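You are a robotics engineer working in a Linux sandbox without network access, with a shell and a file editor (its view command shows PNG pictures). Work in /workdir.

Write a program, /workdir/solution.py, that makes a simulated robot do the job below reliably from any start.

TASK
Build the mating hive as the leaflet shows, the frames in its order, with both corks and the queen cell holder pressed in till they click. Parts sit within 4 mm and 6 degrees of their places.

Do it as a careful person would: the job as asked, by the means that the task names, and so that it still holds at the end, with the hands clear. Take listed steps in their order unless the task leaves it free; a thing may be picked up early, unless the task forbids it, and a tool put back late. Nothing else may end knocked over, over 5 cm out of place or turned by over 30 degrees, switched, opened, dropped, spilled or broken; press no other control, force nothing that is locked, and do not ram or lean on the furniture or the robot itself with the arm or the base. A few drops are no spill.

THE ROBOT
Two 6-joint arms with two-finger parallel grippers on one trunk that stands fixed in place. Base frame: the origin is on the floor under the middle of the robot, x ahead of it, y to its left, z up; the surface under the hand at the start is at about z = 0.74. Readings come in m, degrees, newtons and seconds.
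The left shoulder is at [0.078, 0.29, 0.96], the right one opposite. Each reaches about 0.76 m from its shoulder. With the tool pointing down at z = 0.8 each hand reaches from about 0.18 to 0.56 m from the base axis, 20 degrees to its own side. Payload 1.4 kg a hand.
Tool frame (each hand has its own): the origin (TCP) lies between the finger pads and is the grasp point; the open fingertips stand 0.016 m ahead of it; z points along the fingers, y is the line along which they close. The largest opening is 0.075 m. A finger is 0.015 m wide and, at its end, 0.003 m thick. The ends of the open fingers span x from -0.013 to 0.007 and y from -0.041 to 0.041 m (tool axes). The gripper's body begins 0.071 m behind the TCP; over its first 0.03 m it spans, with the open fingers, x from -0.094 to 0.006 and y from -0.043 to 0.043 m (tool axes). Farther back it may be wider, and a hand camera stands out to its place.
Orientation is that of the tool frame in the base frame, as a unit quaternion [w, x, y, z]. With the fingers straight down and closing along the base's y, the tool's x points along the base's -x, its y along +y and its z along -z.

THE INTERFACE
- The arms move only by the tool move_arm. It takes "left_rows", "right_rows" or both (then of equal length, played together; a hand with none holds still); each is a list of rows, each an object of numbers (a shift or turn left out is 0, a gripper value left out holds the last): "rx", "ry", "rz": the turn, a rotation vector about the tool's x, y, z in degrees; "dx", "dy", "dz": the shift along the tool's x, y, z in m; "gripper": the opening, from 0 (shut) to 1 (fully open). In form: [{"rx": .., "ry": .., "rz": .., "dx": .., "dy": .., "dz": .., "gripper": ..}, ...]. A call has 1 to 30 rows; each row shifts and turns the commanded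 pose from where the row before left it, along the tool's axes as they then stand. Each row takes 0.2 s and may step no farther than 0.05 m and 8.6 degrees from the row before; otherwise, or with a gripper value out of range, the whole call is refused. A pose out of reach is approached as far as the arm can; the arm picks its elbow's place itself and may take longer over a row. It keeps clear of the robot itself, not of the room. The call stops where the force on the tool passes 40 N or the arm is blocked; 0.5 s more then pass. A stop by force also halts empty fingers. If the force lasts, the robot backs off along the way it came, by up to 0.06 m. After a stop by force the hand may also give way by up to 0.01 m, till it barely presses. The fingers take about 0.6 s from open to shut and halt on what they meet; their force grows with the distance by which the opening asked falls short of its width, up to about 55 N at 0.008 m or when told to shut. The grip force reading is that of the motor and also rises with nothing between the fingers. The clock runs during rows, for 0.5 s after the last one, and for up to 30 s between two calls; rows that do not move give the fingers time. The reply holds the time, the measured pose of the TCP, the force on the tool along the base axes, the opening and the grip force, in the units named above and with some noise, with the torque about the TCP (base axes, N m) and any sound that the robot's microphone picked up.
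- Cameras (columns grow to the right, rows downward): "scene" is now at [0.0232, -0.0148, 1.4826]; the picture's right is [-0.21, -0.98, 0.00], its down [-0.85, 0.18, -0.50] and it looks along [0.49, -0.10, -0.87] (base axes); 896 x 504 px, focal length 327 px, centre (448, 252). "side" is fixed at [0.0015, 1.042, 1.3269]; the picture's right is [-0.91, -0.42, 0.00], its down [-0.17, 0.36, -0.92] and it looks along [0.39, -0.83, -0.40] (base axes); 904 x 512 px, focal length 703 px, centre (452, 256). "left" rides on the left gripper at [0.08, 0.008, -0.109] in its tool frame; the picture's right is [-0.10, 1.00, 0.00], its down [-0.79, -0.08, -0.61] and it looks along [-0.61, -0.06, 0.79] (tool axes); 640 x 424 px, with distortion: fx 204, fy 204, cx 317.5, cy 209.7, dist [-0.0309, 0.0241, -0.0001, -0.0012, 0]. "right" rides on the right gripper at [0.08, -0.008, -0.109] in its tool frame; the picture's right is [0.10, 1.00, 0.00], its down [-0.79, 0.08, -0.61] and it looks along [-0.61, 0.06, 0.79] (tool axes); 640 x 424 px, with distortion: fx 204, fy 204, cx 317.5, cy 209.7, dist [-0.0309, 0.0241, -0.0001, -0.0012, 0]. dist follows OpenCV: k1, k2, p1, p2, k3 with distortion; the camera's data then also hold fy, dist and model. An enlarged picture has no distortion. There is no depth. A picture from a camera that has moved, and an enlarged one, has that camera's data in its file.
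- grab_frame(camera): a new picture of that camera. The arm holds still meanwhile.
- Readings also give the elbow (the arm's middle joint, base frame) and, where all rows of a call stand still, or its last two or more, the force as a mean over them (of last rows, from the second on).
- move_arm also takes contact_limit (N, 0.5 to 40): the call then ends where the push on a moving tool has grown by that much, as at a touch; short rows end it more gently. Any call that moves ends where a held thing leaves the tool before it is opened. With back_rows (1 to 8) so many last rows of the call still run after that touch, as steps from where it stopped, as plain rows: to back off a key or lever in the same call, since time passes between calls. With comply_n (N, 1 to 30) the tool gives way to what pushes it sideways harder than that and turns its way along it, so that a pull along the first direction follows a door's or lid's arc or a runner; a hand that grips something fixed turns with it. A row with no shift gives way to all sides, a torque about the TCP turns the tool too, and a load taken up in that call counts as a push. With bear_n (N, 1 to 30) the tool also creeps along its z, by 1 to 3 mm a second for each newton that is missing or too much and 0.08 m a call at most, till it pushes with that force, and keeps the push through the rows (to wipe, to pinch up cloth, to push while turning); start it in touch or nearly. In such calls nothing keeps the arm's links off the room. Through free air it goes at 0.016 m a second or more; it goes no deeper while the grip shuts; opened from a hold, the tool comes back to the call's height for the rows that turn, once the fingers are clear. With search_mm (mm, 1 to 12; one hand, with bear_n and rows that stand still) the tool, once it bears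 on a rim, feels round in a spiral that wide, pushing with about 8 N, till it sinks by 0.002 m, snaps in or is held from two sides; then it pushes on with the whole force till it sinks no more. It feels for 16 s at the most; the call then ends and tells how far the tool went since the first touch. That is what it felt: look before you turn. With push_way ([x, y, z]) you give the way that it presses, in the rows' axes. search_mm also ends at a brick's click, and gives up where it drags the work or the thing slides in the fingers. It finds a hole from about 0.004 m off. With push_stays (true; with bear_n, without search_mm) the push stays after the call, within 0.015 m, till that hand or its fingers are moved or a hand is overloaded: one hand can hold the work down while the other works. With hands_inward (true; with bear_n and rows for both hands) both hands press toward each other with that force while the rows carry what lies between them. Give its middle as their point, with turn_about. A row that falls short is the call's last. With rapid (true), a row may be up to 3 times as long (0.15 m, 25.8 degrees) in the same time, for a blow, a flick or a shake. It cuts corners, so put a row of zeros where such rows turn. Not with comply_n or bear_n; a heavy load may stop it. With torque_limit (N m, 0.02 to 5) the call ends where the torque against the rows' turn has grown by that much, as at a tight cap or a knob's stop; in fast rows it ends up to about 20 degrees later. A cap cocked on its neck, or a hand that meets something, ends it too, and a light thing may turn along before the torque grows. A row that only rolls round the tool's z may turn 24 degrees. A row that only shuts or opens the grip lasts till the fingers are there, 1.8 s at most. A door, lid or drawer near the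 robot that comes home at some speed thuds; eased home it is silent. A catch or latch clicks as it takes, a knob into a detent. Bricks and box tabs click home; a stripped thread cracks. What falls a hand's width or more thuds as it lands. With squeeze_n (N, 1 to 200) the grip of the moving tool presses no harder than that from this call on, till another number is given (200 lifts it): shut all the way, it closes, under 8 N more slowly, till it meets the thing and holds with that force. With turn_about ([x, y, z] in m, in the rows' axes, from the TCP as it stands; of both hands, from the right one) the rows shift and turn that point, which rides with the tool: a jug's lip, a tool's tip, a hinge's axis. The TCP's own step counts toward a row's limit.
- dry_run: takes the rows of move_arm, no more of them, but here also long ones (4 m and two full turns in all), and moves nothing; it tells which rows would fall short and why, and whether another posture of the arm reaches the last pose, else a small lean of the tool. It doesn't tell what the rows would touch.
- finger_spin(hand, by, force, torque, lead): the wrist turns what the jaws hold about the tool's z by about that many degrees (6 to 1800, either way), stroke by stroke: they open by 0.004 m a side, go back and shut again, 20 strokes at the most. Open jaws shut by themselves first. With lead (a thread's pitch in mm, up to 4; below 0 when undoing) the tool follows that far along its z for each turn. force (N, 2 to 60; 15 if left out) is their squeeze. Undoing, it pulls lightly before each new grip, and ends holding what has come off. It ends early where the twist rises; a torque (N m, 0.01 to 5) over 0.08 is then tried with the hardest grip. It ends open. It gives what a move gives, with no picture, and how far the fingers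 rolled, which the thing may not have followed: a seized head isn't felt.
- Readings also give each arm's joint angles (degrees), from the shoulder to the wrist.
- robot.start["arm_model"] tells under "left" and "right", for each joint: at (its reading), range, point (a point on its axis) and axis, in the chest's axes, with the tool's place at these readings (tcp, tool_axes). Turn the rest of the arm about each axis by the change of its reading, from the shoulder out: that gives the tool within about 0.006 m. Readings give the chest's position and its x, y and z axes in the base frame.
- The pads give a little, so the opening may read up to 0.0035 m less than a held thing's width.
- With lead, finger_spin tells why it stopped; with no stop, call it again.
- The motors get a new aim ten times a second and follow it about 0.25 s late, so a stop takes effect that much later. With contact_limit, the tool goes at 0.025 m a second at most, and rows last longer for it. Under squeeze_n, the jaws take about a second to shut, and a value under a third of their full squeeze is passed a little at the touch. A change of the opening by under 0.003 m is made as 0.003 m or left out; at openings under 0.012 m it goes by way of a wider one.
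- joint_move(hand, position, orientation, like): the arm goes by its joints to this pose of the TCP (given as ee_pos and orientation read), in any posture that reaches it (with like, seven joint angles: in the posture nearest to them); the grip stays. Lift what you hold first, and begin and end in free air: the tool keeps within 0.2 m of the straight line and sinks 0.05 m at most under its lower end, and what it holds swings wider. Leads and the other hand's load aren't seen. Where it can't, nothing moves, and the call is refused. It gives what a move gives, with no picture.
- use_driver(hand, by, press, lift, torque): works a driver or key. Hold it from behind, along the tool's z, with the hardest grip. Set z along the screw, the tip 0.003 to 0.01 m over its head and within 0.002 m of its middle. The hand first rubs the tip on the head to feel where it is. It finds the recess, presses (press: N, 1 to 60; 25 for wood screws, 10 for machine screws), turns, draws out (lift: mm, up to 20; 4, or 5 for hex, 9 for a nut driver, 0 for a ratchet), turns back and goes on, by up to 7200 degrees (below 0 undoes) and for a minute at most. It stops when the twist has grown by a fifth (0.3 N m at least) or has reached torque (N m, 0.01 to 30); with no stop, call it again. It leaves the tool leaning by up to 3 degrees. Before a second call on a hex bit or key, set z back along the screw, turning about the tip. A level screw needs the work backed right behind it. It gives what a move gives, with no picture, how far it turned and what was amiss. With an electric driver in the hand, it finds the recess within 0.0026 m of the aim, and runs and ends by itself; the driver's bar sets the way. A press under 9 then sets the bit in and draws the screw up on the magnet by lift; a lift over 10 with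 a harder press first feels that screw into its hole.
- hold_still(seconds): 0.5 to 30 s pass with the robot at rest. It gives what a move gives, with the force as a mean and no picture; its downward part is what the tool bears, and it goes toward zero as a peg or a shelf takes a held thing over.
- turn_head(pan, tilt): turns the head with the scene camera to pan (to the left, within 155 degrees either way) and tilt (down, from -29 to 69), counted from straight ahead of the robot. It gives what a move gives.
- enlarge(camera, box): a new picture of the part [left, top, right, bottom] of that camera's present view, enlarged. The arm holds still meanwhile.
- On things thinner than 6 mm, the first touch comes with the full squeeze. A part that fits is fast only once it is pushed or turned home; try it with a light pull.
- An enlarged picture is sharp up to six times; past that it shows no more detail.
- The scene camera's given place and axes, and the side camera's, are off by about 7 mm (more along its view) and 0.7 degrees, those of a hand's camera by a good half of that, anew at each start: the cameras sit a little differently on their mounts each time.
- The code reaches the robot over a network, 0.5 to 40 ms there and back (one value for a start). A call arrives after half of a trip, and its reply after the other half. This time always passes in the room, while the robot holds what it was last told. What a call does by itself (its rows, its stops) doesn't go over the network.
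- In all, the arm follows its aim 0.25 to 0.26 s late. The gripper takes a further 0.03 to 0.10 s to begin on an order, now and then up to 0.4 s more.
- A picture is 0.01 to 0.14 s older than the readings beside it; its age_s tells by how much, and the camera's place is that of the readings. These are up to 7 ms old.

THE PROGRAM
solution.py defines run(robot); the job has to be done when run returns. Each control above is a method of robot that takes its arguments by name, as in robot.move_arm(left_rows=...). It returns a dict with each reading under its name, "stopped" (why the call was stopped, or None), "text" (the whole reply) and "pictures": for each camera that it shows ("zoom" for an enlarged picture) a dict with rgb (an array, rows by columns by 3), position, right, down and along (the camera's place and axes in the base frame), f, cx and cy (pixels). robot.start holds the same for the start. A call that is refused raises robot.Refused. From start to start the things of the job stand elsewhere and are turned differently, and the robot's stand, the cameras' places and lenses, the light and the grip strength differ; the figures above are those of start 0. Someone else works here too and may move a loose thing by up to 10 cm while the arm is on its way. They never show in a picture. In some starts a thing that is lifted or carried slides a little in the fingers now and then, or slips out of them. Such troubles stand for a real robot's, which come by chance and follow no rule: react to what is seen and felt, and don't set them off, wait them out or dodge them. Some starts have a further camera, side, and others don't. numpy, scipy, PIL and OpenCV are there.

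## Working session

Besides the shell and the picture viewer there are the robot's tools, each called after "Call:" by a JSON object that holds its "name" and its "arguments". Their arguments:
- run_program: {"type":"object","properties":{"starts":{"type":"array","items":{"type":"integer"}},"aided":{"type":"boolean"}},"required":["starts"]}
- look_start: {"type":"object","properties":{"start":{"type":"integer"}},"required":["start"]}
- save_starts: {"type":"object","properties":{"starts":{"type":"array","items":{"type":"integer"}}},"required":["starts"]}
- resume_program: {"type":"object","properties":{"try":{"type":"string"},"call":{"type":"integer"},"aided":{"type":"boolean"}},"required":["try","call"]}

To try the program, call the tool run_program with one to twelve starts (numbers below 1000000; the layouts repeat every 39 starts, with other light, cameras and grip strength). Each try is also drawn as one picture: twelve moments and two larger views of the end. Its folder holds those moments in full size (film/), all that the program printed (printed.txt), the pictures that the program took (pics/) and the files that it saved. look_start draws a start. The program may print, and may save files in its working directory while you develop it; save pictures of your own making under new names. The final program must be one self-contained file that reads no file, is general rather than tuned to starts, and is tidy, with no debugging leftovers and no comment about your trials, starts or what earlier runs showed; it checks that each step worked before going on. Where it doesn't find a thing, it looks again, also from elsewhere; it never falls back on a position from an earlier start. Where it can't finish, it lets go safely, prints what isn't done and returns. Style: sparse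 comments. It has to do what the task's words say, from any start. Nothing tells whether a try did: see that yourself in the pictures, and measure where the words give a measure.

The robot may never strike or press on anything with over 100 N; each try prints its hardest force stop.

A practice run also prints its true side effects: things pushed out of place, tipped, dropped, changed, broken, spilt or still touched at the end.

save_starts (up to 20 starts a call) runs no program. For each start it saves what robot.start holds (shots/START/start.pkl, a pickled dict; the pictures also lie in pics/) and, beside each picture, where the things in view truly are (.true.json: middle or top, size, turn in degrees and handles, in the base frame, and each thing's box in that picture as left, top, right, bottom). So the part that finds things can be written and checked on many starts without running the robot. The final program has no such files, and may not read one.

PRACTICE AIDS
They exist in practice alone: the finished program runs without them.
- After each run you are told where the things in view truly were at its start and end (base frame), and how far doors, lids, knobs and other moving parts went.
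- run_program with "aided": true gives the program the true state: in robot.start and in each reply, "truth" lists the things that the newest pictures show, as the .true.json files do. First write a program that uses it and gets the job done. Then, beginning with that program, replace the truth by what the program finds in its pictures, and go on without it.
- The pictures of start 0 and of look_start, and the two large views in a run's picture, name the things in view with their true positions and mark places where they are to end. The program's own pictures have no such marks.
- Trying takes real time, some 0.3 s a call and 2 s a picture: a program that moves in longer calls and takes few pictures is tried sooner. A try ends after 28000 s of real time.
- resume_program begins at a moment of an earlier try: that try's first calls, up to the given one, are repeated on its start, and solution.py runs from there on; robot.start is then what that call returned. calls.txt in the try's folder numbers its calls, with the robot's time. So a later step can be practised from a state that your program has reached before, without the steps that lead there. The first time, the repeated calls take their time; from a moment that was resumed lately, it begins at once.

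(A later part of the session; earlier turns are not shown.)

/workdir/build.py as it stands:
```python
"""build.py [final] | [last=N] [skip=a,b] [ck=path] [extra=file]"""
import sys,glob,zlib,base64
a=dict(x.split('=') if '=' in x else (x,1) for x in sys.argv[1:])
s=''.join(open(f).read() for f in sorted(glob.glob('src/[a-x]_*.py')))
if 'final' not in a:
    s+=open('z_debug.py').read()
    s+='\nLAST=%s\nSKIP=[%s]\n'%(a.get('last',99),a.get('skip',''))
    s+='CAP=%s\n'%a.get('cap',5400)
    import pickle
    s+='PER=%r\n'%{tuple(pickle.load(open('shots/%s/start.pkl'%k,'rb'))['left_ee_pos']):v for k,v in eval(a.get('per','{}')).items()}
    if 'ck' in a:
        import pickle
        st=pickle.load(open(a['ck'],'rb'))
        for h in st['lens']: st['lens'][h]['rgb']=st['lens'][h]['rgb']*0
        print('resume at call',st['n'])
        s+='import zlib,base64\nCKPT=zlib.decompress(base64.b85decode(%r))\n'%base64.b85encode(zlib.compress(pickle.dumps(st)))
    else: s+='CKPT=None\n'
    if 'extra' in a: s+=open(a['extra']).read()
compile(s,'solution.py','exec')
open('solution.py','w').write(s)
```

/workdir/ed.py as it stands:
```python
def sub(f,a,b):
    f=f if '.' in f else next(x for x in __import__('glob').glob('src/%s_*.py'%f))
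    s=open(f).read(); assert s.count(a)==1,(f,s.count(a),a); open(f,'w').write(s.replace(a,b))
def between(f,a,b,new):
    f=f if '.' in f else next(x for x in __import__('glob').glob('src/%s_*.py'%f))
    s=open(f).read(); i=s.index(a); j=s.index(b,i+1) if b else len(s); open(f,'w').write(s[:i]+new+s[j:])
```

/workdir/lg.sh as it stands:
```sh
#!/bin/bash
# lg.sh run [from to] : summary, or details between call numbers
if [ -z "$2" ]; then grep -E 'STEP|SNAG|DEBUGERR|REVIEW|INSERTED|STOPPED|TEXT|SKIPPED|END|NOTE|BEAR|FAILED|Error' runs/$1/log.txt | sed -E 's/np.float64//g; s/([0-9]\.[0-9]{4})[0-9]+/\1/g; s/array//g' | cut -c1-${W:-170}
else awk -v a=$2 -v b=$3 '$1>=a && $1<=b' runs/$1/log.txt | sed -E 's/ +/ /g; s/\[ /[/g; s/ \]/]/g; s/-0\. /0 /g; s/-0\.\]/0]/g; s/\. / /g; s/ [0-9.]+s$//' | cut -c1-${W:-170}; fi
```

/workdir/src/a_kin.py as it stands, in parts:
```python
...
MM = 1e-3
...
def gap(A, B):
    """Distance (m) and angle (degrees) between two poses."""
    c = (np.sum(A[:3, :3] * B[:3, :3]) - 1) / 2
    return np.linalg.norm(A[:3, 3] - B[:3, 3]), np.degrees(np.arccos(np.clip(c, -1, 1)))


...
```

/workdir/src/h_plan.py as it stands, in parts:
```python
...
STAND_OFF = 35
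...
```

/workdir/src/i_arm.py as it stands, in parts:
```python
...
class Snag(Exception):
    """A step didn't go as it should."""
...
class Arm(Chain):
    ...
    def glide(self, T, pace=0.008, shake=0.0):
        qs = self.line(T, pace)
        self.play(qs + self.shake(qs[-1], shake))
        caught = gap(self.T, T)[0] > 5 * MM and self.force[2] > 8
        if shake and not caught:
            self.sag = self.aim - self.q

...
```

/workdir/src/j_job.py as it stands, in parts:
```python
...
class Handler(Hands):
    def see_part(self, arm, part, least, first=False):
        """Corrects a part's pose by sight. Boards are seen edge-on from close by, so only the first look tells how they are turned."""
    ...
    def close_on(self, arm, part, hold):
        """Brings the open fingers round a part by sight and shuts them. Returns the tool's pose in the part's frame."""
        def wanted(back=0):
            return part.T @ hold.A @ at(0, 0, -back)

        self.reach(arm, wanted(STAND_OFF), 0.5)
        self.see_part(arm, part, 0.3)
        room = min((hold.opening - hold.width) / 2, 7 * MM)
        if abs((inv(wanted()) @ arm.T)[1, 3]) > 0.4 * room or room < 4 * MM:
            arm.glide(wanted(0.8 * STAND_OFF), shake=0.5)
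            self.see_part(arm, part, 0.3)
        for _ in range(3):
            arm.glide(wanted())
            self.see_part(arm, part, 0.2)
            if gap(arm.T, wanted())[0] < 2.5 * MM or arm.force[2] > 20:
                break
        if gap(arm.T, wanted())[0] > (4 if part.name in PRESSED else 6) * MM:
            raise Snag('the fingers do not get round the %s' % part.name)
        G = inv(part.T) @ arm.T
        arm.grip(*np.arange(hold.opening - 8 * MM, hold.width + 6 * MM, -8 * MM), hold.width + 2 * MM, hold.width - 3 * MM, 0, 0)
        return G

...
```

```bash
cd /workdir; python3 - <<'E'
exec(open('ed.py').read())
sub('j',"""            arm.glide(wanted(0.8 * STAND_OFF), shake=0.5)
            self.see_part(arm, part, 0.3)
""","""            arm.glide(wanted(0.8 * STAND_OFF), shake=0.5)
            if gap(arm.T, wanted(0.8 * STAND_OFF))[0] > 10 * MM and arm.force[2] > 20:
                raise Snag('the hand is held up on its way to the %s' % part.name)
            self.see_part(arm, part, 0.3)
""")
E
W=150 ./lg.sh 024_start45 895 935 | grep -v -E '  grip' | head -50; sed -n 95,115p src/k_build.py >/dev/null; python3 build.py cap=5200
```

```text
 895 look l f513 arm[-0.4 -0.8 0.3 -0.2 0 0.] m0.68 | crown board 0.77/253 [0 0.1 0 0 0 0.1] | held 0.69/99 [0.2 0 -0.1 -0.1 -0.4 -0.1]
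 896 glide l err [0.1 0.2 0.8 -0.1 -0.1 -0.1] F [-4.2 4.3 -0.8]
 897 look l f513 arm[0.8 1 0.3 0 0 0.1] m0.68 | crown board 0.79/244 [0.1 -0.1 0 0 0 0.] | held 0.76/99 [0.4 -0.1 0.6 0 -2.2 -0.2]
 899 look l f513 arm[-0.3 -0.8 0.9 -0.1 -0.1 -0.1] m0.61 | crown board 0.71/237 [0.1 0 0 0 0 -0.1] | held 0.68/84 [-1.4 0 0.2 -0.1 3 0.1]
 900 glide l err [-1.2 -0.4 -1.1 0.1 0 0.1] F [-2.6 2.7 -0.3]
 901 look l f513 arm[0.4 -0.2 -1.4 0 0 -0.1] m0.66 | crown board 0.77/237 [-0.3 0.1 -0.1 0 -0.2 0.2] | held 0.73/101 [0 0 -0.1 0.1 0.3 0.]
 903 look l f513 arm[-0.6 -0.9 1.1 -0.1 0.1 -0.1] m0.66 | crown board 0.80/233 [0.1 0 0.1 0 0 0] | held 0.71/100 [0 0 0 0 -0.1 0.1]
 904 glide l err [0.6 1 -0.9 0.2 0.2 -0.2] F [-2 1.7 -0.8]
 905 look l f513 arm[0.7 1 -1.4 0.1 0 0.1] m0.66 | crown board 0.80/237 [-0.1 0 0 0 0 -0.1] | held 0.65/104 [0 0 0 0 0.1 0] BAD vent slide 0.23/50
 906 glide l err [0.6 -0.2 0.7 -0.2 -0.3 0.3] F [-2.3 1.4 -0.8]
 907 look l f513 arm[-1.3 -1.7 0.3 -0.1 0 -0.2] m0.67 | crown board 0.80/252 [0.1 0.1 -0.1 0.1 0 0.] | held 0.66/102 [0.3 0 -0.4 0.1 -0.1 0]
 908 glide l err [0.4 0.9 -0.3 -0.1 0.1 0.1] F [-2.9 2.5 -1.2]
 909 look l f513 arm[0.1 0.1 0.1 0 0 0] m0.67 | crown board 0.80/243 [0.1 -0.1 0 -0.1 0 0.1] | held 0.63/102 [-0.2 0 0.2 0 0.1 0.1] BAD vent slide 0.2
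 912 look l f513 arm[0.5 0.8 1.4 -0.1 0 0.2] m0.66 | crown board 0.77/234 [0.1 0 0 0 0 0] | held 0.69/100 [0 0 0.1 -0.2 -0.1 0.1]
 913 glide l err [0.1 -0.1 0.2 0.1 0.2 -0.2] F [-3.3 3.5 -0.6]
 914 look l f513 arm[-0.4 -0.3 -1.2 0.1 0 -0.1] m0.66 | crown board 0.79/241 [-0.3 0 0 0 0.1 0] | held 0.63/104 [0 0 0 0.1 0.1 -0.1] BAD vent slide 0.
 917 look l f513 arm[1 0.2 0.8 -0.2 0 0.1] m0.65 | crown board 0.79/233 [0.1 0 0 0 -0.1 0.] | held 0.68/103 [0 0 -0.1 -0.2 0 -0.1]
 917 SNAG the cork does not go in ['<module>', 'run', 'step', 'advance', 'insert']
 917 RECOVER
 918 glide l err [-0.5 0 -3.6 0.4 0.2 0.1] F [4.6 -4.9 0.2]
 919 look l f513 arm[-0.3 0.4 -2 0.1 0.2 0.] m0.67 | hive 0.61/96 [0.1 -0.2 0 0 0 0.1] | held 0.68/102 [0.3 0 -0.3 0.1 -0.1 -0.1]
 919 PLAN cork left place 3.2 [0 2.8 18.5] x z [0 -0.7 -0.7] S [551 -102.2 856.3]
 920 go l [37 58 41 37 76 -15.] qerr [0.1 -0.3 0.4 -0.6 0.2 0.] sag [0.3 0.4 -0.7 0.7 0.2 -0.2]
 921 look l f513 arm[-1.2 -1.2 0.2 0.1 -0.1 0.] m0.64 | crown board 0.75/252 [0.1 -0.2 0.1 -0.2 0.1 -0.2] | held 0.57/97 [0.3 0.2 -0.9 -0.5 1.9 -0.7]
 922 glide l err [-0.3 0.2 -1.9 0 0 0] F [-6.8 4.3 -0.9]
 923 look l f513 arm[0.1 -0.7 0.1 0 -0.1 -0.1] m0.66 | crown board 0.80/180 [0 -0.1 0 0 -0.1 0.1] | held 0.60/101 [-0.3 -0.2 0.5 0.1 -1.4 0.3]
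 925 look l f513 arm[1.4 0.3 0.5 -0.1 -0.1 0.1] m0.71 | crown board 0.84/192 [-0.4 0.1 0.1 0 0 0] | held 0.58/100 [-0.1 0 0.4 0.1 -0.4 0.2]
 926 glide l err [-0.8 1.6 -1.5 0.2 0.4 -0.1] F [4 -2.6 1.2]
 927 look l f513 arm[-0.7 -0.2 -1.2 0.1 0.2 0] m0.74 | crown board 0.85/173 [-0.1 -0.1 0 -0.1 0 -0.1] | held 0.64/101 [0 0 0 0.1 0.1 0.]
 929 look l f513 arm[0.2 0.5 0.2 0 -0.1 0.] m0.61 | crown board 0.71/181 [0.1 0.5 0 0.3 0 0.4] | held 0.56/80 [-0.1 0 0.2 0.1 -0.2 0.1]
 930 glide l err [0.5 -0.7 2.8 -0.2 -0.1 -0.1] F [-4.1 2.4 -1.3]
 931 grip l [26 40.] ->40.3
 932 glide l err [0.6 -0.1 -1.1 0.3 0.2 0.5] F [5.5 -4 0.2]
 932 before confirm [2.4 -1.9 5 -0.6 -0.5 -0.4]
 933 look l f513 arm[-1.9 -1 -1 0.1 0.1 -0.2] m0.66 | cork 0.67/116 [0.2 0.4 -0.5 -1.2 -0.5 0.]
 933 INSERTED 
 933 NOTE press cork [551.4 -102.2 868.4]
 935 go l [-110 0 65 85 90 0.] qerr [0.6 0.3 -0.5 -0.3 0.6 -0.1] sag [-0.2 0 -0.8 0.9 -0.2 0.1]
```

Call:
{"name": "run_program", "arguments": {"starts": [48,49,52,53,54,60,61,62,65,66,67,68]}}

```text
start 48: the program ran to its end; ended at 2328 s after 975 calls; force stops 0; side effects: none; picture: runs/025_start48/film.png
truly, at the start (base frame, m): side wall middle [0.627, 0.099, 0.794], turned -81.0 degrees; side wall middle [0.674, 0.106, 0.794], turned -81.0 degrees; entrance wall middle [0.583, 0.03, 0.794], turned -81.0 degrees; entrance slide middle [0.385, -0.354, 0.744], turned 115.0 degrees; vent wall middle [0.564, 0.152, 0.794], turned -81.0 degrees; vent slide middle [0.345, -0.017, 0.744], turned -148.0 degrees; frame feeder middle [0.451, 0.077, 0.792], turned -90.0 degrees; honey frame middle [0.451, 0.185, 0.792], turned -90.0 degrees; dark comb frame middle [0.452, 0.005, 0.792], turned -90.0 degrees; dark comb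 frame middle [0.451, 0.257, 0.792], turned -90.0 degrees; dark comb frame middle [0.451, 0.113, 0.792], turned -90.0 degrees; honey frame middle [0.451, 0.041, 0.792], turned -90.0 degrees; wax sheet frame middle [0.451, 0.221, 0.792], turned -90.0 degrees; dummy board middle [0.451, 0.149, 0.792], turned -90.0 degrees; crown board middle [0.49, -0.553, 0.753], turned -76.0 degrees; hive roof middle [0.697, -0.564, 0.776], turned -86.0 degrees
truly, at the end (base frame, m): side wall middle [0.608, -0.188, 0.81], turned -89.0 degrees; side wall middle [0.494, -0.189, 0.81], turned -90.0 degrees; entrance wall middle [0.551, -0.317, 0.81], turned 1.0 degrees; entrance slide middle [0.551, -0.33, 0.794], turned 1.0 degrees; vent wall middle [0.549, -0.06, 0.81], turned -179.0 degrees; vent slide middle [0.549, -0.047, 0.794], turned -179.0 degrees; frame feeder middle [0.55, -0.091, 0.816], turned -89.0 degrees; honey frame middle [0.552, -0.231, 0.816], turned 90.0 degrees; dark comb frame middle [0.551, -0.146, 0.816], turned -89.0 degrees; dark comb frame middle [0.551, -0.203, 0.816], turned 90.0 degrees; dark comb frame middle [0.552, -0.174, 0.816], turned -90.0 degrees; honey frame middle [0.552, -0.119, 0.816], turned -90.0 degrees; wax sheet frame middle [0.553, -0.259, 0.816], turned 91.0 degrees; dummy board middle [0.553, -0.287, 0.816], turned -90.0 degrees; crown board middle [0.552, -0.189, 0.869], turned -89.0 degrees; hive roof middle [0.551, -0.186, 0.894], turned 91.0 degrees

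start 49: the program ran to its end; ended at 1975 s after 857 calls; force stops 0; side effects: none; picture: runs/025_start49/film.png
truly, at the start (base frame, m): side wall middle [0.543, 0.112, 0.794], turned -79.0 degrees; side wall middle [0.59, 0.122, 0.794], turned -79.0 degrees; entrance wall middle [0.503, 0.041, 0.794], turned -79.0 degrees; entrance slide middle [0.407, -0.37, 0.744], turned 3.0 degrees; vent wall middle [0.478, 0.162, 0.794], turned -79.0 degrees; vent slide middle [0.408, -0.188, 0.747], turned 136.0 degrees; frame feeder middle [0.527, 0.286, 0.78], turned 84.0 degrees; honey frame middle [0.361, 0.192, 0.792], turned -91.0 degrees; dark comb frame middle [0.358, 0.012, 0.792], turned -91.0 degrees; dark comb frame middle [0.362, 0.264, 0.792], turned -91.0 degrees; dark comb frame middle [0.36, 0.12, 0.792], turned -91.0 degrees; honey frame middle [0.358, 0.048, 0.792], turned -91.0 degrees; wax sheet frame middle [0.361, 0.228, 0.792], turned -91.0 degrees; dummy board middle [0.36, 0.156, 0.792], turned -91.0 degrees; crown board middle [0.357, -0.577, 0.753], turned -92.0 degrees; hive roof middle [0.538, -0.575, 0.776], turned -90.0 degrees
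truly, at the end (base frame, m): side wall middle [0.598, -0.19, 0.81], turned -90.0 degrees; side wall middle [0.484, -0.189, 0.81], turned -90.0 degrees; entrance wall middle [0.541, -0.318, 0.81], turned 0.0 degrees; entrance slide middle [0.542, -0.331, 0.794], turned 0.0 degrees; vent wall middle [0.54, -0.062, 0.81], turned 180.0 degrees; vent slide middle [0.541, -0.049, 0.794], turned 180.0 degrees; frame feeder middle [0.542, -0.091, 0.816], turned 90.0 degrees; honey frame middle [0.541, -0.232, 0.816], turned -90.0 degrees; dark comb frame middle [0.542, -0.147, 0.816], turned -90.0 degrees; dark comb frame middle [0.542, -0.204, 0.816], turned -90.0 degrees; dark comb frame middle [0.542, -0.175, 0.816], turned -90.0 degrees; honey frame middle [0.542, -0.119, 0.816], turned -90.0 degrees; wax sheet frame middle [0.541, -0.26, 0.816], turned -90.0 degrees; dummy board middle [0.542, -0.288, 0.816], turned -91.0 degrees; crown board middle [0.542, -0.191, 0.869], turned -90.0 degrees; hive roof middle [0.539, -0.188, 0.894], turned 90.0 degrees

start 52: the program ran to its end; ended at 1770 s after 757 calls; force stops 0; side effects: none; picture: runs/025_start52/film.png
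truly, at the start (base frame, m): side wall middle [0.485, 0.096, 0.794], turned -96.0 degrees; side wall middle [0.533, 0.091, 0.794], turned -96.0 degrees; entrance wall middle [0.426, 0.04, 0.794], turned -96.0 degrees; entrance slide middle [0.333, -0.248, 0.751], turned -86.0 degrees; vent wall middle [0.438, 0.163, 0.794], turned -96.0 degrees; vent slide middle [0.214, -0.338, 0.744], turned 159.0 degrees; frame feeder middle [0.302, 0.072, 0.792], turned -92.0 degrees; honey frame middle [0.306, 0.18, 0.792], turned -92.0 degrees; dark comb frame middle [0.298, 0.0, 0.792], turned -92.0 degrees; dark comb frame middle [0.309, 0.252, 0.792], turned -92.0 degrees; dark comb frame middle [0.303, 0.108, 0.792], turned -92.0 degrees; honey frame middle [0.3, 0.036, 0.792], turned -92.0 degrees; wax sheet frame middle [0.308, 0.216, 0.792], turned -92.0 degrees; dummy board middle [0.305, 0.144, 0.792], turned -92.0 degrees; crown board middle [0.25, -0.593, 0.753], turned -91.0 degrees; hive roof middle [0.462, -0.607, 0.776], turned -90.0 degrees
truly, at the end (base frame, m): side wall middle [0.384, -0.238, 0.81], turned -90.0 degrees; side wall middle [0.498, -0.238, 0.81], turned -90.0 degrees; entrance wall middle [0.44, -0.368, 0.81], turned 0.0 degrees; entrance slide middle [0.441, -0.381, 0.794], turned 0.0 degrees; vent wall middle [0.44, -0.111, 0.81], turned 180.0 degrees; vent slide middle [0.44, -0.098, 0.794], turned 180.0 degrees; frame feeder middle [0.442, -0.14, 0.816], turned -90.0 degrees; honey frame middle [0.441, -0.28, 0.816], turned -90.0 degrees; dark comb frame middle [0.44, -0.195, 0.816], turned -90.0 degrees; dark comb frame middle [0.442, -0.253, 0.816], turned -90.0 degrees; dark comb frame middle [0.44, -0.223, 0.816], turned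 -90.0 degrees; honey frame middle [0.442, -0.168, 0.816], turned -90.0 degrees; wax sheet frame middle [0.44, -0.308, 0.816], turned 90.0 degrees; dummy board middle [0.441, -0.336, 0.816], turned -90.0 degrees; crown board middle [0.442, -0.24, 0.869], turned -90.0 degrees; hive roof middle [0.441, -0.238, 0.894], turned 90.0 degrees

start 53: the program ran to its end; ended at 2049 s after 845 calls; force stops 0; side effects: none; picture: runs/025_start53/film.png
truly, at the start (base frame, m): side wall middle [0.551, 0.106, 0.794], turned -77.0 degrees; side wall middle [0.598, 0.117, 0.794], turned -77.0 degrees; entrance wall middle [0.512, 0.034, 0.794], turned -77.0 degrees; entrance slide middle [0.39, -0.33, 0.744], turned -143.0 degrees; vent wall middle [0.485, 0.155, 0.794], turned -77.0 degrees; vent slide middle [0.263, -0.239, 0.744], turned -25.0 degrees; frame feeder middle [0.287, 0.307, 0.78], turned -83.0 degrees; honey frame middle [0.317, 0.174, 0.792], turned -87.0 degrees; dark comb frame middle [0.327, -0.006, 0.792], turned -87.0 degrees; dark comb frame middle [0.313, 0.246, 0.792], turned -87.0 degrees; dark comb frame middle [0.321, 0.102, 0.792], turned -87.0 degrees; honey frame middle [0.325, 0.03, 0.792], turned -87.0 degrees; wax sheet frame middle [0.315, 0.21, 0.792], turned -87.0 degrees; dummy board middle [0.319, 0.138, 0.792], turned -87.0 degrees; crown board middle [0.347, -0.549, 0.753], turned -75.0 degrees; hive roof middle [0.61, -0.565, 0.776], turned -69.0 degrees
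truly, at the end (base frame, m): side wall middle [0.547, -0.19, 0.81], turned -90.0 degrees; side wall middle [0.433, -0.19, 0.81], turned -90.0 degrees; entrance wall middle [0.49, -0.318, 0.81], turned 0.0 degrees; entrance slide middle [0.489, -0.331, 0.794], turned 0.0 degrees; vent wall middle [0.49, -0.062, 0.81], turned -180.0 degrees; vent slide middle [0.489, -0.049, 0.794], turned -180.0 degrees; frame feeder middle [0.491, -0.092, 0.816], turned -90.0 degrees; honey frame middle [0.491, -0.232, 0.816], turned -90.0 degrees; dark comb frame middle [0.49, -0.148, 0.816], turned -90.0 degrees; dark comb frame middle [0.49, -0.204, 0.816], turned 90.0 degrees; dark comb frame middle [0.49, -0.176, 0.816], turned -90.0 degrees; honey frame middle [0.491, -0.12, 0.816], turned -90.0 degrees; wax sheet frame middle [0.492, -0.26, 0.816], turned 90.0 degrees; dummy board middle [0.492, -0.288, 0.816], turned -90.0 degrees; crown board middle [0.491, -0.19, 0.869], turned -90.0 degrees; hive roof middle [0.491, -0.189, 0.894], turned 90.0 degrees

start 54: the program ran to its end; ended at 1971 s after 821 calls; force stops 0; side effects: none; picture: runs/025_start54/film.png
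truly, at the start (base frame, m): side wall middle [0.485, 0.219, 0.794], turned -104.0 degrees; side wall middle [0.532, 0.208, 0.794], turned -104.0 degrees; entrance wall middle [0.418, 0.172, 0.794], turned -104.0 degrees; entrance slide middle [0.236, -0.14, 0.749], turned 150.0 degrees; vent wall middle [0.448, 0.293, 0.794], turned -104.0 degrees; vent slide middle [0.561, -0.019, 0.744], turned 132.0 degrees; frame feeder middle [0.243, 0.046, 0.78], turned -97.0 degrees; honey frame middle [0.283, 0.311, 0.792], turned -98.0 degrees; dark comb frame middle [0.257, 0.133, 0.792], turned -98.0 degrees; dark comb frame middle [0.293, 0.383, 0.792], turned -98.0 degrees; dark comb frame middle [0.273, 0.24, 0.792], turned -98.0 degrees; honey frame middle [0.262, 0.169, 0.792], turned -98.0 degrees; wax sheet frame middle [0.288, 0.347, 0.792], turned -98.0 degrees; dummy board middle [0.278, 0.276, 0.792], turned -98.0 degrees; crown board middle [0.303, -0.462, 0.753], turned -81.0 degrees; hive roof middle [0.562, -0.449, 0.776], turned -112.0 degrees
truly, at the end (base frame, m): side wall middle [0.383, -0.089, 0.81], turned 90.0 degrees; side wall middle [0.497, -0.089, 0.81], turned -90.0 degrees; entrance wall middle [0.44, -0.218, 0.81], turned 0.0 degrees; entrance slide middle [0.439, -0.231, 0.794], turned 0.0 degrees; vent wall middle [0.44, 0.038, 0.81], turned 180.0 degrees; vent slide middle [0.44, 0.052, 0.794], turned 180.0 degrees; frame feeder middle [0.439, 0.009, 0.816], turned -90.0 degrees; honey frame middle [0.439, -0.131, 0.816], turned -90.0 degrees; dark comb frame middle [0.441, -0.047, 0.816], turned -90.0 degrees; dark comb frame middle [0.44, -0.104, 0.816], turned -90.0 degrees; dark comb frame middle [0.44, -0.075, 0.816],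 turned -91.0 degrees; honey frame middle [0.44, -0.019, 0.816], turned -90.0 degrees; wax sheet frame middle [0.439, -0.159, 0.816], turned -90.0 degrees; dummy board middle [0.439, -0.187, 0.816], turned 90.0 degrees; crown board middle [0.44, -0.089, 0.869], turned -90.0 degrees; hive roof middle [0.44, -0.09, 0.894], turned -90.0 degrees

start 60: the program ran to its end; ended at 2404 s after 513 calls; force stops 0; side effects: none; picture: runs/025_start60/film.png
truly, at the start (base frame, m): side wall middle [0.481, -0.004, 0.794], turned -86.0 degrees; side wall middle [0.529, -0.001, 0.794], turned -86.0 degrees; entrance wall middle [0.431, -0.07, 0.794], turned -86.0 degrees; entrance slide middle [0.318, -0.454, 0.744], turned -13.0 degrees; vent wall middle [0.423, 0.054, 0.794], turned -86.0 degrees; vent slide middle [0.226, -0.25, 0.747], turned -138.0 degrees; frame feeder middle [0.298, 0.009, 0.792], turned -93.0 degrees; honey frame middle [0.305, 0.117, 0.792], turned -93.0 degrees; dark comb frame middle [0.294, -0.063, 0.792], turned -93.0 degrees; dark comb frame middle [0.309, 0.189, 0.792], turned -93.0 degrees; dark comb frame middle [0.3, 0.045, 0.792], turned -93.0 degrees; honey frame middle [0.296, -0.027, 0.792], turned -93.0 degrees; wax sheet frame middle [0.307, 0.153, 0.792], turned -93.0 degrees; dummy board middle [0.302, 0.081, 0.792], turned -93.0 degrees; crown board middle [0.293, -0.677, 0.753], turned -80.0 degrees; hive roof middle [0.578, -0.686, 0.776], turned -5.0 degrees
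truly, at the end (base frame, m): side wall middle [0.497, -0.29, 0.81], turned -90.0 degrees; side wall middle [0.383, -0.291, 0.81], turned -90.0 degrees; entrance wall middle [0.364, -0.252, 0.803], turned 82.0 degrees; entrance slide middle [0.318, -0.454, 0.744], turned -13.0 degrees; vent wall middle [0.44, -0.162, 0.81], turned -180.0 degrees; vent slide middle [0.226, -0.25, 0.747], turned -138.0 degrees; frame feeder middle [0.298, 0.009, 0.792], turned -93.0 degrees; honey frame middle [0.305, 0.117, 0.792], turned -93.0 degrees; dark comb frame middle [0.294, -0.063, 0.792], turned -93.0 degrees; dark comb frame middle [0.309, 0.189, 0.792], turned -93.0 degrees; dark comb frame middle [0.3, 0.045, 0.792], turned -93.0 degrees; honey frame middle [0.296, -0.027, 0.792], turned -93.0 degrees; wax sheet frame middle [0.307, 0.153, 0.792], turned -93.0 degrees; dummy board middle [0.302, 0.081, 0.792], turned -93.0 degrees; crown board middle [0.293, -0.677, 0.753], turned -80.0 degrees; hive roof middle [0.578, -0.686, 0.776], turned -5.0 degrees
FAILED Snag(Snag('the entrance wall is not to be seen'))

start 61: the program ran to its end; ended at 1530 s after 682 calls; force stops 0; side effects: none; picture: runs/025_start61/film.png
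truly, at the start (base frame, m): side wall middle [0.471, 0.085, 0.794], turned -89.0 degrees; side wall middle [0.519, 0.086, 0.794], turned -89.0 degrees; entrance wall middle [0.419, 0.023, 0.794], turned -89.0 degrees; entrance slide middle [0.233, -0.208, 0.744], turned -115.0 degrees; vent wall middle [0.417, 0.147, 0.794], turned -89.0 degrees; vent slide middle [0.226, -0.289, 0.744], turned 173.0 degrees; frame feeder middle [0.299, 0.034, 0.792], turned -85.0 degrees; honey frame middle [0.291, 0.141, 0.792], turned -85.0 degrees; dark comb frame middle [0.305, -0.038, 0.792], turned -85.0 degrees; dark comb frame middle [0.285, 0.213, 0.792], turned -85.0 degrees; dark comb frame middle [0.296, 0.07, 0.792], turned -85.0 degrees; honey frame middle [0.302, -0.002, 0.792], turned -85.0 degrees; wax sheet frame middle [0.288, 0.177, 0.792], turned -85.0 degrees; dummy board middle [0.293, 0.106, 0.792], turned -85.0 degrees; crown board middle [0.276, -0.562, 0.753], turned -89.0 degrees; hive roof middle [0.505, -0.622, 0.776], turned -98.0 degrees
truly, at the end (base frame, m): side wall middle [0.499, -0.239, 0.81], turned -90.0 degrees; side wall middle [0.385, -0.239, 0.81], turned -90.0 degrees; entrance wall middle [0.441, -0.368, 0.81], turned 0.0 degrees; entrance slide middle [0.441, -0.381, 0.794], turned 0.0 degrees; vent wall middle [0.442, -0.112, 0.81], turned -180.0 degrees; vent slide middle [0.442, -0.098, 0.794], turned -180.0 degrees; frame feeder middle [0.443, -0.142, 0.816], turned -90.0 degrees; honey frame middle [0.443, -0.281, 0.816], turned -90.0 degrees; dark comb frame middle [0.443, -0.197, 0.816], turned -90.0 degrees; dark comb frame middle [0.442, -0.254, 0.816], turned 90.0 degrees; dark comb frame middle [0.442, -0.225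, 0.816], turned -90.0 degrees; honey frame middle [0.443, -0.169, 0.816], turned -90.0 degrees; wax sheet frame middle [0.443, -0.309, 0.816], turned -90.0 degrees; dummy board middle [0.442, -0.337, 0.816], turned -90.0 degrees; crown board middle [0.443, -0.241, 0.87], turned -90.0 degrees; hive roof middle [0.442, -0.238, 0.894], turned 90.0 degrees

start 62: the program ran to its end; ended at 1746 s after 734 calls; force stops 0; side effects: none; picture: runs/025_start62/film.png
truly, at the start (base frame, m): side wall middle [0.52, 0.258, 0.794], turned -92.0 degrees; side wall middle [0.568, 0.256, 0.794], turned -92.0 degrees; entrance wall middle [0.465, 0.198, 0.794], turned -92.0 degrees; entrance slide middle [0.224, -0.186, 0.744], turned 14.0 degrees; vent wall middle [0.469, 0.322, 0.794], turned -92.0 degrees; vent slide middle [0.392, -0.142, 0.751], turned 0.0 degrees; frame feeder middle [0.352, 0.165, 0.792], turned -91.0 degrees; honey frame middle [0.355, 0.273, 0.792], turned -91.0 degrees; dark comb frame middle [0.351, 0.093, 0.792], turned -91.0 degrees; dark comb frame middle [0.356, 0.345, 0.792], turned -91.0 degrees; dark comb frame middle [0.353, 0.201, 0.792], turned -91.0 degrees; honey frame middle [0.351, 0.129, 0.792], turned -91.0 degrees; wax sheet frame middle [0.355, 0.309, 0.792], turned -91.0 degrees; dummy board middle [0.354, 0.237, 0.792], turned -91.0 degrees; crown board middle [0.314, -0.382, 0.753], turned -86.0 degrees; hive roof middle [0.644, -0.452, 0.776], turned -88.0 degrees
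truly, at the end (base frame, m): side wall middle [0.434, -0.09, 0.81], turned -90.0 degrees; side wall middle [0.548, -0.09, 0.81], turned -90.0 degrees; entrance wall middle [0.491, -0.218, 0.81], turned 0.0 degrees; entrance slide middle [0.49, -0.231, 0.794], turned 0.0 degrees; vent wall middle [0.49, 0.039, 0.81], turned 180.0 degrees; vent slide middle [0.489, 0.052, 0.795], turned 180.0 degrees; frame feeder middle [0.491, 0.008, 0.816], turned -90.0 degrees; honey frame middle [0.49, -0.133, 0.816], turned 90.0 degrees; dark comb frame middle [0.49, -0.048, 0.816], turned -90.0 degrees; dark comb frame middle [0.492, -0.105, 0.816], turned -90.0 degrees; dark comb frame middle [0.492, -0.076, 0.816], turned -90.0 degrees; honey frame middle [0.492, -0.02, 0.816], turned -90.0 degrees; wax sheet frame middle [0.49, -0.16, 0.816], turned 90.0 degrees; dummy board middle [0.49, -0.188, 0.816], turned 90.0 degrees; crown board middle [0.491, -0.09, 0.869], turned -90.0 degrees; hive roof middle [0.492, -0.091, 0.894], turned 90.0 degrees

start 65: the program ran to its end; ended at 3258 s after 803 calls; force stops 0; side effects: hive feeder is still touched; picture: runs/025_start65/film.png
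truly, at the start (base frame, m): side wall middle [0.495, 0.105, 0.794], turned -97.0 degrees; side wall middle [0.543, 0.098, 0.794], turned -97.0 degrees; entrance wall middle [0.434, 0.05, 0.794], turned -97.0 degrees; entrance slide middle [0.197, -0.106, 0.744], turned 24.0 degrees; vent wall middle [0.45, 0.173, 0.794], turned -97.0 degrees; vent slide middle [0.566, -0.241, 0.744], turned -18.0 degrees; frame feeder middle [0.294, 0.1, 0.792], turned -92.0 degrees; honey frame middle [0.298, 0.207, 0.792], turned -92.0 degrees; dark comb frame middle [0.291, 0.028, 0.792], turned -92.0 degrees; dark comb frame middle [0.301, 0.279, 0.792], turned -92.0 degrees; dark comb frame middle [0.295, 0.136, 0.792], turned -92.0 degrees; honey frame middle [0.293, 0.064, 0.792], turned -92.0 degrees; wax sheet frame middle [0.299, 0.243, 0.792], turned -92.0 degrees; dummy board middle [0.297, 0.172, 0.792], turned -92.0 degrees; crown board middle [0.3, -0.546, 0.753], turned 97.0 degrees; hive roof middle [0.595, -0.535, 0.776], turned 161.0 degrees
truly, at the end (base frame, m): side wall middle [0.383, -0.19, 0.81], turned -90.0 degrees; side wall middle [0.497, -0.189, 0.81], turned -90.0 degrees; entrance wall middle [0.44, -0.319, 0.81], turned 0.0 degrees; entrance slide middle [-0.164, 0.034, 0.056], turned -20.0 degrees; vent wall middle [0.439, -0.062, 0.81], turned 180.0 degrees; vent slide middle [0.44, -0.049, 0.795], turned 180.0 degrees; frame feeder middle [0.44, -0.093, 0.828], turned -91.0 degrees; honey frame middle [0.298, 0.207, 0.792], turned -92.0 degrees; dark comb frame middle [0.291, 0.028, 0.792], turned -92.0 degrees; dark comb frame middle [0.301, 0.279, 0.792], turned -92.0 degrees; dark comb frame middle [0.295, 0.136, 0.792], turned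 -92.0 degrees; honey frame middle [0.293, 0.064, 0.792], turned -92.0 degrees; wax sheet frame middle [0.299, 0.243, 0.792], turned -92.0 degrees; dummy board middle [0.297, 0.172, 0.792], turned -92.0 degrees; crown board middle [0.3, -0.546, 0.753], turned 97.0 degrees; hive roof middle [0.595, -0.535, 0.776], turned 161.0 degrees
SKIPPED entrance slide
FAILED TimeoutError()

start 66: the program ran to its end; ended at 1957 s after 848 calls; force stops 0; side effects: none; picture: runs/025_start66/film.png
truly, at the start (base frame, m): side wall middle [0.554, 0.17, 0.794], turned -87.0 degrees; side wall middle [0.602, 0.173, 0.794], turned -87.0 degrees; entrance wall middle [0.504, 0.105, 0.794], turned -87.0 degrees; entrance slide middle [0.344, -0.136, 0.749], turned 79.0 degrees; vent wall middle [0.497, 0.229, 0.794], turned -87.0 degrees; vent slide middle [0.254, -0.15, 0.744], turned 101.0 degrees; frame feeder middle [0.317, 0.1, 0.792], turned -92.0 degrees; honey frame middle [0.32, 0.208, 0.792], turned -92.0 degrees; dark comb frame middle [0.316, 0.028, 0.792], turned -92.0 degrees; dark comb frame middle [0.322, 0.28, 0.792], turned -92.0 degrees; dark comb frame middle [0.318, 0.136, 0.792], turned -92.0 degrees; honey frame middle [0.317, 0.064, 0.792], turned -92.0 degrees; wax sheet frame middle [0.321, 0.244, 0.792], turned -92.0 degrees; dummy board middle [0.319, 0.172, 0.792], turned -92.0 degrees; crown board middle [0.319, -0.477, 0.753], turned -85.0 degrees; hive roof middle [0.528, -0.508, 0.776], turned -95.0 degrees
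truly, at the end (base frame, m): side wall middle [0.511, -0.146, 0.81], turned -91.0 degrees; side wall middle [0.397, -0.144, 0.81], turned -91.0 degrees; entrance wall middle [0.452, -0.273, 0.81], turned -1.0 degrees; entrance slide middle [0.452, -0.286, 0.794], turned -1.0 degrees; vent wall middle [0.455, -0.016, 0.81], turned 179.0 degrees; vent slide middle [0.455, -0.003, 0.794], turned 179.0 degrees; frame feeder middle [0.455, -0.047, 0.816], turned -91.0 degrees; honey frame middle [0.454, -0.187, 0.816], turned 89.0 degrees; dark comb frame middle [0.455, -0.103, 0.816], turned -91.0 degrees; dark comb frame middle [0.453, -0.159, 0.816], turned 89.0 degrees; dark comb frame middle [0.455, -0.13, 0.816], turned -91.0 degrees; honey frame middle [0.455, -0.075, 0.816], turned -91.0 degrees; wax sheet frame middle [0.452, -0.214, 0.816], turned 89.0 degrees; dummy board middle [0.453, -0.243, 0.816], turned -91.0 degrees; crown board middle [0.455, -0.144, 0.869], turned -91.0 degrees; hive roof middle [0.455, -0.143, 0.894], turned 89.0 degrees

start 67: the program ran to its end; ended at 3385 s after 1025 calls; force stops 0; side effects: none; picture: runs/025_start67/film.png
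truly, at the start (base frame, m): side wall middle [0.488, 0.083, 0.794], turned -104.0 degrees; side wall middle [0.534, 0.071, 0.794], turned -104.0 degrees; entrance wall middle [0.42, 0.036, 0.794], turned -104.0 degrees; entrance slide middle [0.3, -0.205, 0.749], turned -90.0 degrees; vent wall middle [0.451, 0.156, 0.794], turned -104.0 degrees; vent slide middle [0.213, -0.385, 0.744], turned 6.0 degrees; frame feeder middle [0.341, -0.178, 0.78], turned -177.0 degrees; honey frame middle [0.283, 0.15, 0.792], turned -90.0 degrees; dark comb frame middle [0.284, -0.03, 0.792], turned -90.0 degrees; dark comb frame middle [0.282, 0.222, 0.792], turned -90.0 degrees; dark comb frame middle [0.283, 0.078, 0.792], turned -90.0 degrees; honey frame middle [0.284, 0.006, 0.792], turned -90.0 degrees; wax sheet frame middle [0.283, 0.186, 0.792], turned -90.0 degrees; dummy board middle [0.283, 0.114, 0.792], turned -90.0 degrees; crown board middle [0.271, -0.59, 0.753], turned 79.0 degrees; hive roof middle [0.564, -0.597, 0.776], turned 161.0 degrees
truly, at the end (base frame, m): side wall middle [0.381, -0.279, 0.81], turned -89.0 degrees; side wall middle [0.495, -0.278, 0.81], turned -89.0 degrees; entrance wall middle [0.441, -0.409, 0.81], turned 1.0 degrees; entrance slide middle [0.249, -0.19, 0.749], turned -101.0 degrees; vent wall middle [0.435, -0.151, 0.81], turned -178.0 degrees; vent slide middle [0.435, -0.138, 0.794], turned -178.0 degrees; frame feeder middle [0.437, -0.18, 0.816], turned 91.0 degrees; honey frame middle [0.44, -0.32, 0.816], turned -89.0 degrees; dark comb frame middle [0.437, -0.236, 0.816], turned -89.0 degrees; dark comb frame middle [0.438, -0.293, 0.816], turned -89.0 degrees; dark comb frame middle [0.437, -0.264, 0.816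], turned -90.0 degrees; honey frame middle [0.437, -0.208, 0.816], turned -89.0 degrees; wax sheet frame middle [0.439, -0.348, 0.816], turned 91.0 degrees; dummy board middle [0.441, -0.377, 0.816], turned -89.0 degrees; crown board middle [0.438, -0.28, 0.869], turned 91.0 degrees; hive roof middle [0.564, -0.597, 0.776], turned 161.0 degrees
SKIPPED entrance slide
FAILED TimeoutError()

start 68: the program ran to its end; ended at 1839 s after 786 calls; force stops 0; side effects: none; picture: runs/025_start68/film.png
truly, at the start (base frame, m): side wall middle [0.606, 0.26, 0.794], turned -95.0 degrees; side wall middle [0.654, 0.256, 0.794], turned -95.0 degrees; entrance wall middle [0.547, 0.203, 0.794], turned -95.0 degrees; entrance slide middle [0.306, -0.149, 0.744], turned -3.0 degrees; vent wall middle [0.558, 0.326, 0.794], turned -95.0 degrees; vent slide middle [0.295, -0.232, 0.744], turned 10.0 degrees; frame feeder middle [0.366, 0.185, 0.792], turned -88.0 degrees; honey frame middle [0.362, 0.293, 0.792], turned -88.0 degrees; dark comb frame middle [0.368, 0.113, 0.792], turned -88.0 degrees; dark comb frame middle [0.36, 0.365, 0.792], turned -88.0 degrees; dark comb frame middle [0.364, 0.221, 0.792], turned -88.0 degrees; honey frame middle [0.367, 0.149, 0.792], turned -88.0 degrees; wax sheet frame middle [0.361, 0.329, 0.792], turned -88.0 degrees; dummy board middle [0.363, 0.257, 0.792], turned -88.0 degrees; crown board middle [0.36, -0.427, 0.753], turned -93.0 degrees; hive roof middle [0.676, -0.441, 0.776], turned 163.0 degrees
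truly, at the end (base frame, m): side wall middle [0.598, -0.089, 0.81], turned 90.0 degrees; side wall middle [0.484, -0.089, 0.81], turned -90.0 degrees; entrance wall middle [0.541, -0.218, 0.81], turned 0.0 degrees; entrance slide middle [0.542, -0.231, 0.794], turned 0.0 degrees; vent wall middle [0.541, 0.038, 0.81], turned 180.0 degrees; vent slide middle [0.542, 0.051, 0.794], turned 180.0 degrees; frame feeder middle [0.542, 0.009, 0.816], turned -91.0 degrees; honey frame middle [0.541, -0.131, 0.816], turned 90.0 degrees; dark comb frame middle [0.542, -0.047, 0.816], turned -90.0 degrees; dark comb frame middle [0.542, -0.103, 0.816], turned 90.0 degrees; dark comb frame middle [0.542, -0.075, 0.816], turned -90.0 degrees; honey frame middle [0.542, -0.019, 0.816], turned -90.0 degrees; wax sheet frame middle [0.541, -0.16, 0.816], turned 90.0 degrees; dummy board middle [0.542, -0.187, 0.816], turned -90.0 degrees; crown board middle [0.54, -0.089, 0.869], turned -90.0 degrees; hive roof middle [0.542, -0.089, 0.894], turned -90.0 degrees
```

```bash
cd /workdir; for d in runs/025_start*; do echo $d $(grep -c snap $d/log.txt) $(grep -c SNAG $d/log.txt) $(grep END $d/log.txt | cut -c1-24); done; W=160 ./lg.sh 025_start60 | grep -v INSERTED | awk '!/NOTE search \[\] missing/' | head -70
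```

```text
runs/025_start48 3 4 975 END real 3883s [('h
runs/025_start49 3 1 857 END real 3405s [('r
runs/025_start52 3 0 757 END real 2969s [('r
runs/025_start53 3 1 845 END real 3409s [('r
runs/025_start54 3 1 821 END real 3251s [('h
runs/025_start60 0 9 513 END real 3742s [('r
runs/025_start61 3 0 682 END real 2551s [('r
runs/025_start62 3 1 734 END real 2688s [('r
runs/025_start65 0 10 803 END real 5202s [('r
runs/025_start66 3 2 848 END real 3252s [('r
runs/025_start67 1 9 1025 END real 5224s [('r
runs/025_start68 3 1 786 END real 2878s [('r
  13 NOTE search [('tray', ([ 281. , -299.6,  756.6]), ([0., 0., 1.]), np.True_), ('entrance slide', ([ 325.9, -450.5,  745.5]), ([0. , 0.9, 0.4]), np.True_), (
  33 NOTE prepare
  33 NOTE scan 
  36 NOTE search [('holder', ([185.4,  35.4, 751.5]), ([ 1., -0., -0.]), np.True_)] missing []
  36 NOTE set_aside holder  [185.4  35.4 751.5]
  36 NOTE shove holder   [185.4  35.4 751.5]
  36 NOTE slide None inf None False
  36 STEP 0 side wall real 261s clock 104
  67 STEP 1 side wall real 369s clock 194
  99 STEP 2 vent wall real 483s clock 258
 128 STEP 3 entrance wall real 598s clock 320
 140 NOTE set_down right 
 142 STOPPED stopped in row 22 (right hand): the held thing left the tool; the commanded pose is now the measured one
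 142 TEXT heard: thud
 142 SNAG stopped in row 22 (right hand): the held thing left the tool; the commanded pose is now the measured one ['set_down', 'reach', 'go', 'follow', 'play']
 154 NOTE search [('crown board', ([ 305.7, -674. ,  754.3]), ([-0., -0.,  1.]), np.True_)] missing ['entrance wall']
 154 REVIEW missing ['entrance wall'] [('crown board', ([ 305.7, -674. ,  754.3]))]
 154 NOTE scan  ['entrance wall']
 189 SNAG the entrance wall is not to be seen ['_run_module_as_main', '_run_code', '<module>', 'run', 'step']
 200 REVIEW missing ['entrance wall'] []
 200 NOTE scan  ['entrance wall']
 247 SNAG the entrance wall is not to be seen ['_run_module_as_main', '_run_code', '<module>', 'run', 'step']
 258 REVIEW missing ['entrance wall'] [('leaflet', ([ 717. , -304.1,  875.5]))]
 258 NOTE scan  ['entrance wall']
 309 SNAG the entrance wall is not to be seen ['_run_module_as_main', '_run_code', '<module>', 'run', 'step']
 320 REVIEW missing ['entrance wall'] []
 320 NOTE scan  ['entrance wall']
 357 SNAG the entrance wall is not to be seen ['_run_module_as_main', '_run_code', '<module>', 'run', 'step']
 368 REVIEW missing ['entrance wall'] []
 368 NOTE scan  ['entrance wall']
 406 SNAG the entrance wall is not to be seen ['_run_module_as_main', '_run_code', '<module>', 'run', 'step']
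 417 REVIEW missing ['entrance wall'] []
 417 NOTE scan  ['entrance wall']
 458 SNAG the entrance wall is not to be seen ['_run_module_as_main', '_run_code', '<module>', 'run', 'step']
 470 REVIEW missing ['entrance wall'] [('leaflet', ([ 716.5, -304.6,  875.5]))]
 470 NOTE scan  ['entrance wall']
 511 SNAG the entrance wall is not to be seen ['_run_module_as_main', '_run_code', '<module>', 'run', 'step']
 511 SNAG the entrance wall is not to be seen ['_run_module_as_main', '_run_code', '<module>', 'run']
 511 FAILED Traceback (most recent call last):
 511 NOTE finish
 513 END real 3742s [('roof', ([ 590.5, -678.6,  776.1])), ('hive', ([ 447.5, -299.5,  804.4]))]
```

```bash
cd /workdir; W=160 ./lg.sh 025_start65 | grep -v INSERTED | awk '!/NOTE search \[\] missing/' | head -80
```

```text
  13 NOTE search [('tray', ([ 275.9, -209.9,  756.5]), ([ 0., -0.,  1.]), np.True_), ('holder', ([ 567.8, -140. ,  751. ]), ([ 1., -0., -0.]), np.True_), ('cork
  33 NOTE prepare
  33 NOTE scan 
  33 NOTE set_aside entrance slide  [ 198.  -113.1  745.1]
  36 NOTE fetch entrance slide  [ 198.1 -113.   743.8]
  42 STOPPED stopped in row 4 (right hand): the held thing left the tool; the commanded pose is now the measured one
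  42 SNAG stopped in row 4 (right hand): the held thing left the tool; the commanded pose is now the measured one ['free', 'set_aside', 'fetch', 'glide', 'play'
  43 TEXT heard: thud, thud
  54 REVIEW missing ['entrance slide'] []
  54 NOTE prepare
  54 NOTE scan 
  99 NOTE set_aside cork  [305.  -54.8 750.6]
 103 NOTE fetch cork  [305.  -55.  750.7]
 117 NOTE scan  ['cork']
 119 NOTE search [('cork', ([ 380.4, -445.7,  750.6]), ([ 0., -0.,  1.]), np.True_)] missing ['entrance slide']
 119 NOTE set_aside holder  [ 567.  -139.2  751.4]
 123 NOTE fetch holder  [ 567.7 -139.6  751.6]
 141 NOTE scan  ['holder']
 143 NOTE search [('holder', ([ 288.9, -354.5,  750.7]), ([ 1., -0.,  0.]), np.True_)] missing ['entrance slide']
 143 STEP 0 side wall real 873s clock 511
 173 STEP 1 side wall real 974s clock 574
 222 STEP 2 vent wall real 1167s clock 698
 266 STEP 3 entrance wall real 1352s clock 804
 280 NOTE set_down left 
 317 STEP 4 vent slide real 1567s clock 931
 331 NOTE hand_over right 
 361 STEP 5 entrance slide real 1757s clock 1025
 361 NOTE scan  ['entrance slide']
 407 SNAG the entrance slide is not to be seen ['_run_module_as_main', '_run_code', '<module>', 'run', 'step']
 418 REVIEW missing ['entrance slide'] []
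 418 NOTE scan  ['entrance slide']
 465 SNAG the entrance slide is not to be seen ['_run_module_as_main', '_run_code', '<module>', 'run', 'step']
 476 REVIEW missing ['entrance slide'] [('leaflet', ([ 701.9, -174.6,  875.5]))]
 476 NOTE scan  ['entrance slide']
 496 NOTE search [('entrance slide', ([ 122.8, -807.7,  755.5]), ([ 0.2, -1. , -0.1]), np.True_)] missing []
 496 NOTE set_aside entrance slide  [ 122.8 -807.7  755.5]
 496 NOTE shove entrance slide   [ 122.8 -807.7  755.5]
 496 NOTE slide None inf None False
 496 SNAG no way to get at the entrance slide ['_run_code', '<module>', 'run', 'step', 'advance']
 507 REVIEW missing ['entrance slide'] []
 507 NOTE scan  ['entrance slide']
 561 SNAG the entrance slide is not to be seen ['_run_module_as_main', '_run_code', '<module>', 'run', 'step']
 572 REVIEW missing ['entrance slide'] []
 572 NOTE scan  ['entrance slide']
 618 SNAG the entrance slide is not to be seen ['_run_module_as_main', '_run_code', '<module>', 'run', 'step']
 629 REVIEW missing ['entrance slide'] []
 629 NOTE scan  ['entrance slide']
 668 SNAG the entrance slide is not to be seen ['_run_module_as_main', '_run_code', '<module>', 'run', 'step']
 680 REVIEW missing ['entrance slide'] [('leaflet', ([ 704.3, -176. ,  875.5]))]
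 680 NOTE scan  ['entrance slide']
 724 SNAG the entrance slide is not to be seen ['_run_module_as_main', '_run_code', '<module>', 'run', 'step']
 735 REVIEW missing ['entrance slide'] []
 735 NOTE scan  ['entrance slide']
 780 SNAG the entrance slide is not to be seen ['_run_module_as_main', '_run_code', '<module>', 'run', 'step']
 780 SNAG the entrance slide is not to be seen ['_run_module_as_main', '_run_code', '<module>', 'run']
 780 SKIPPED entrance slide the entrance slide is not to be seen
 780 STEP 6 feeder real 5108s clock 3194
 803 FAILED vance
    if time.time() - T00 > CAP: raise TimeoutError
TimeoutError
 803 END real 5202s [('roof', ([ 594.9, -543.1,  775.8])), ('hive', ([ 441.3, -212.6,  804.3]))]
```

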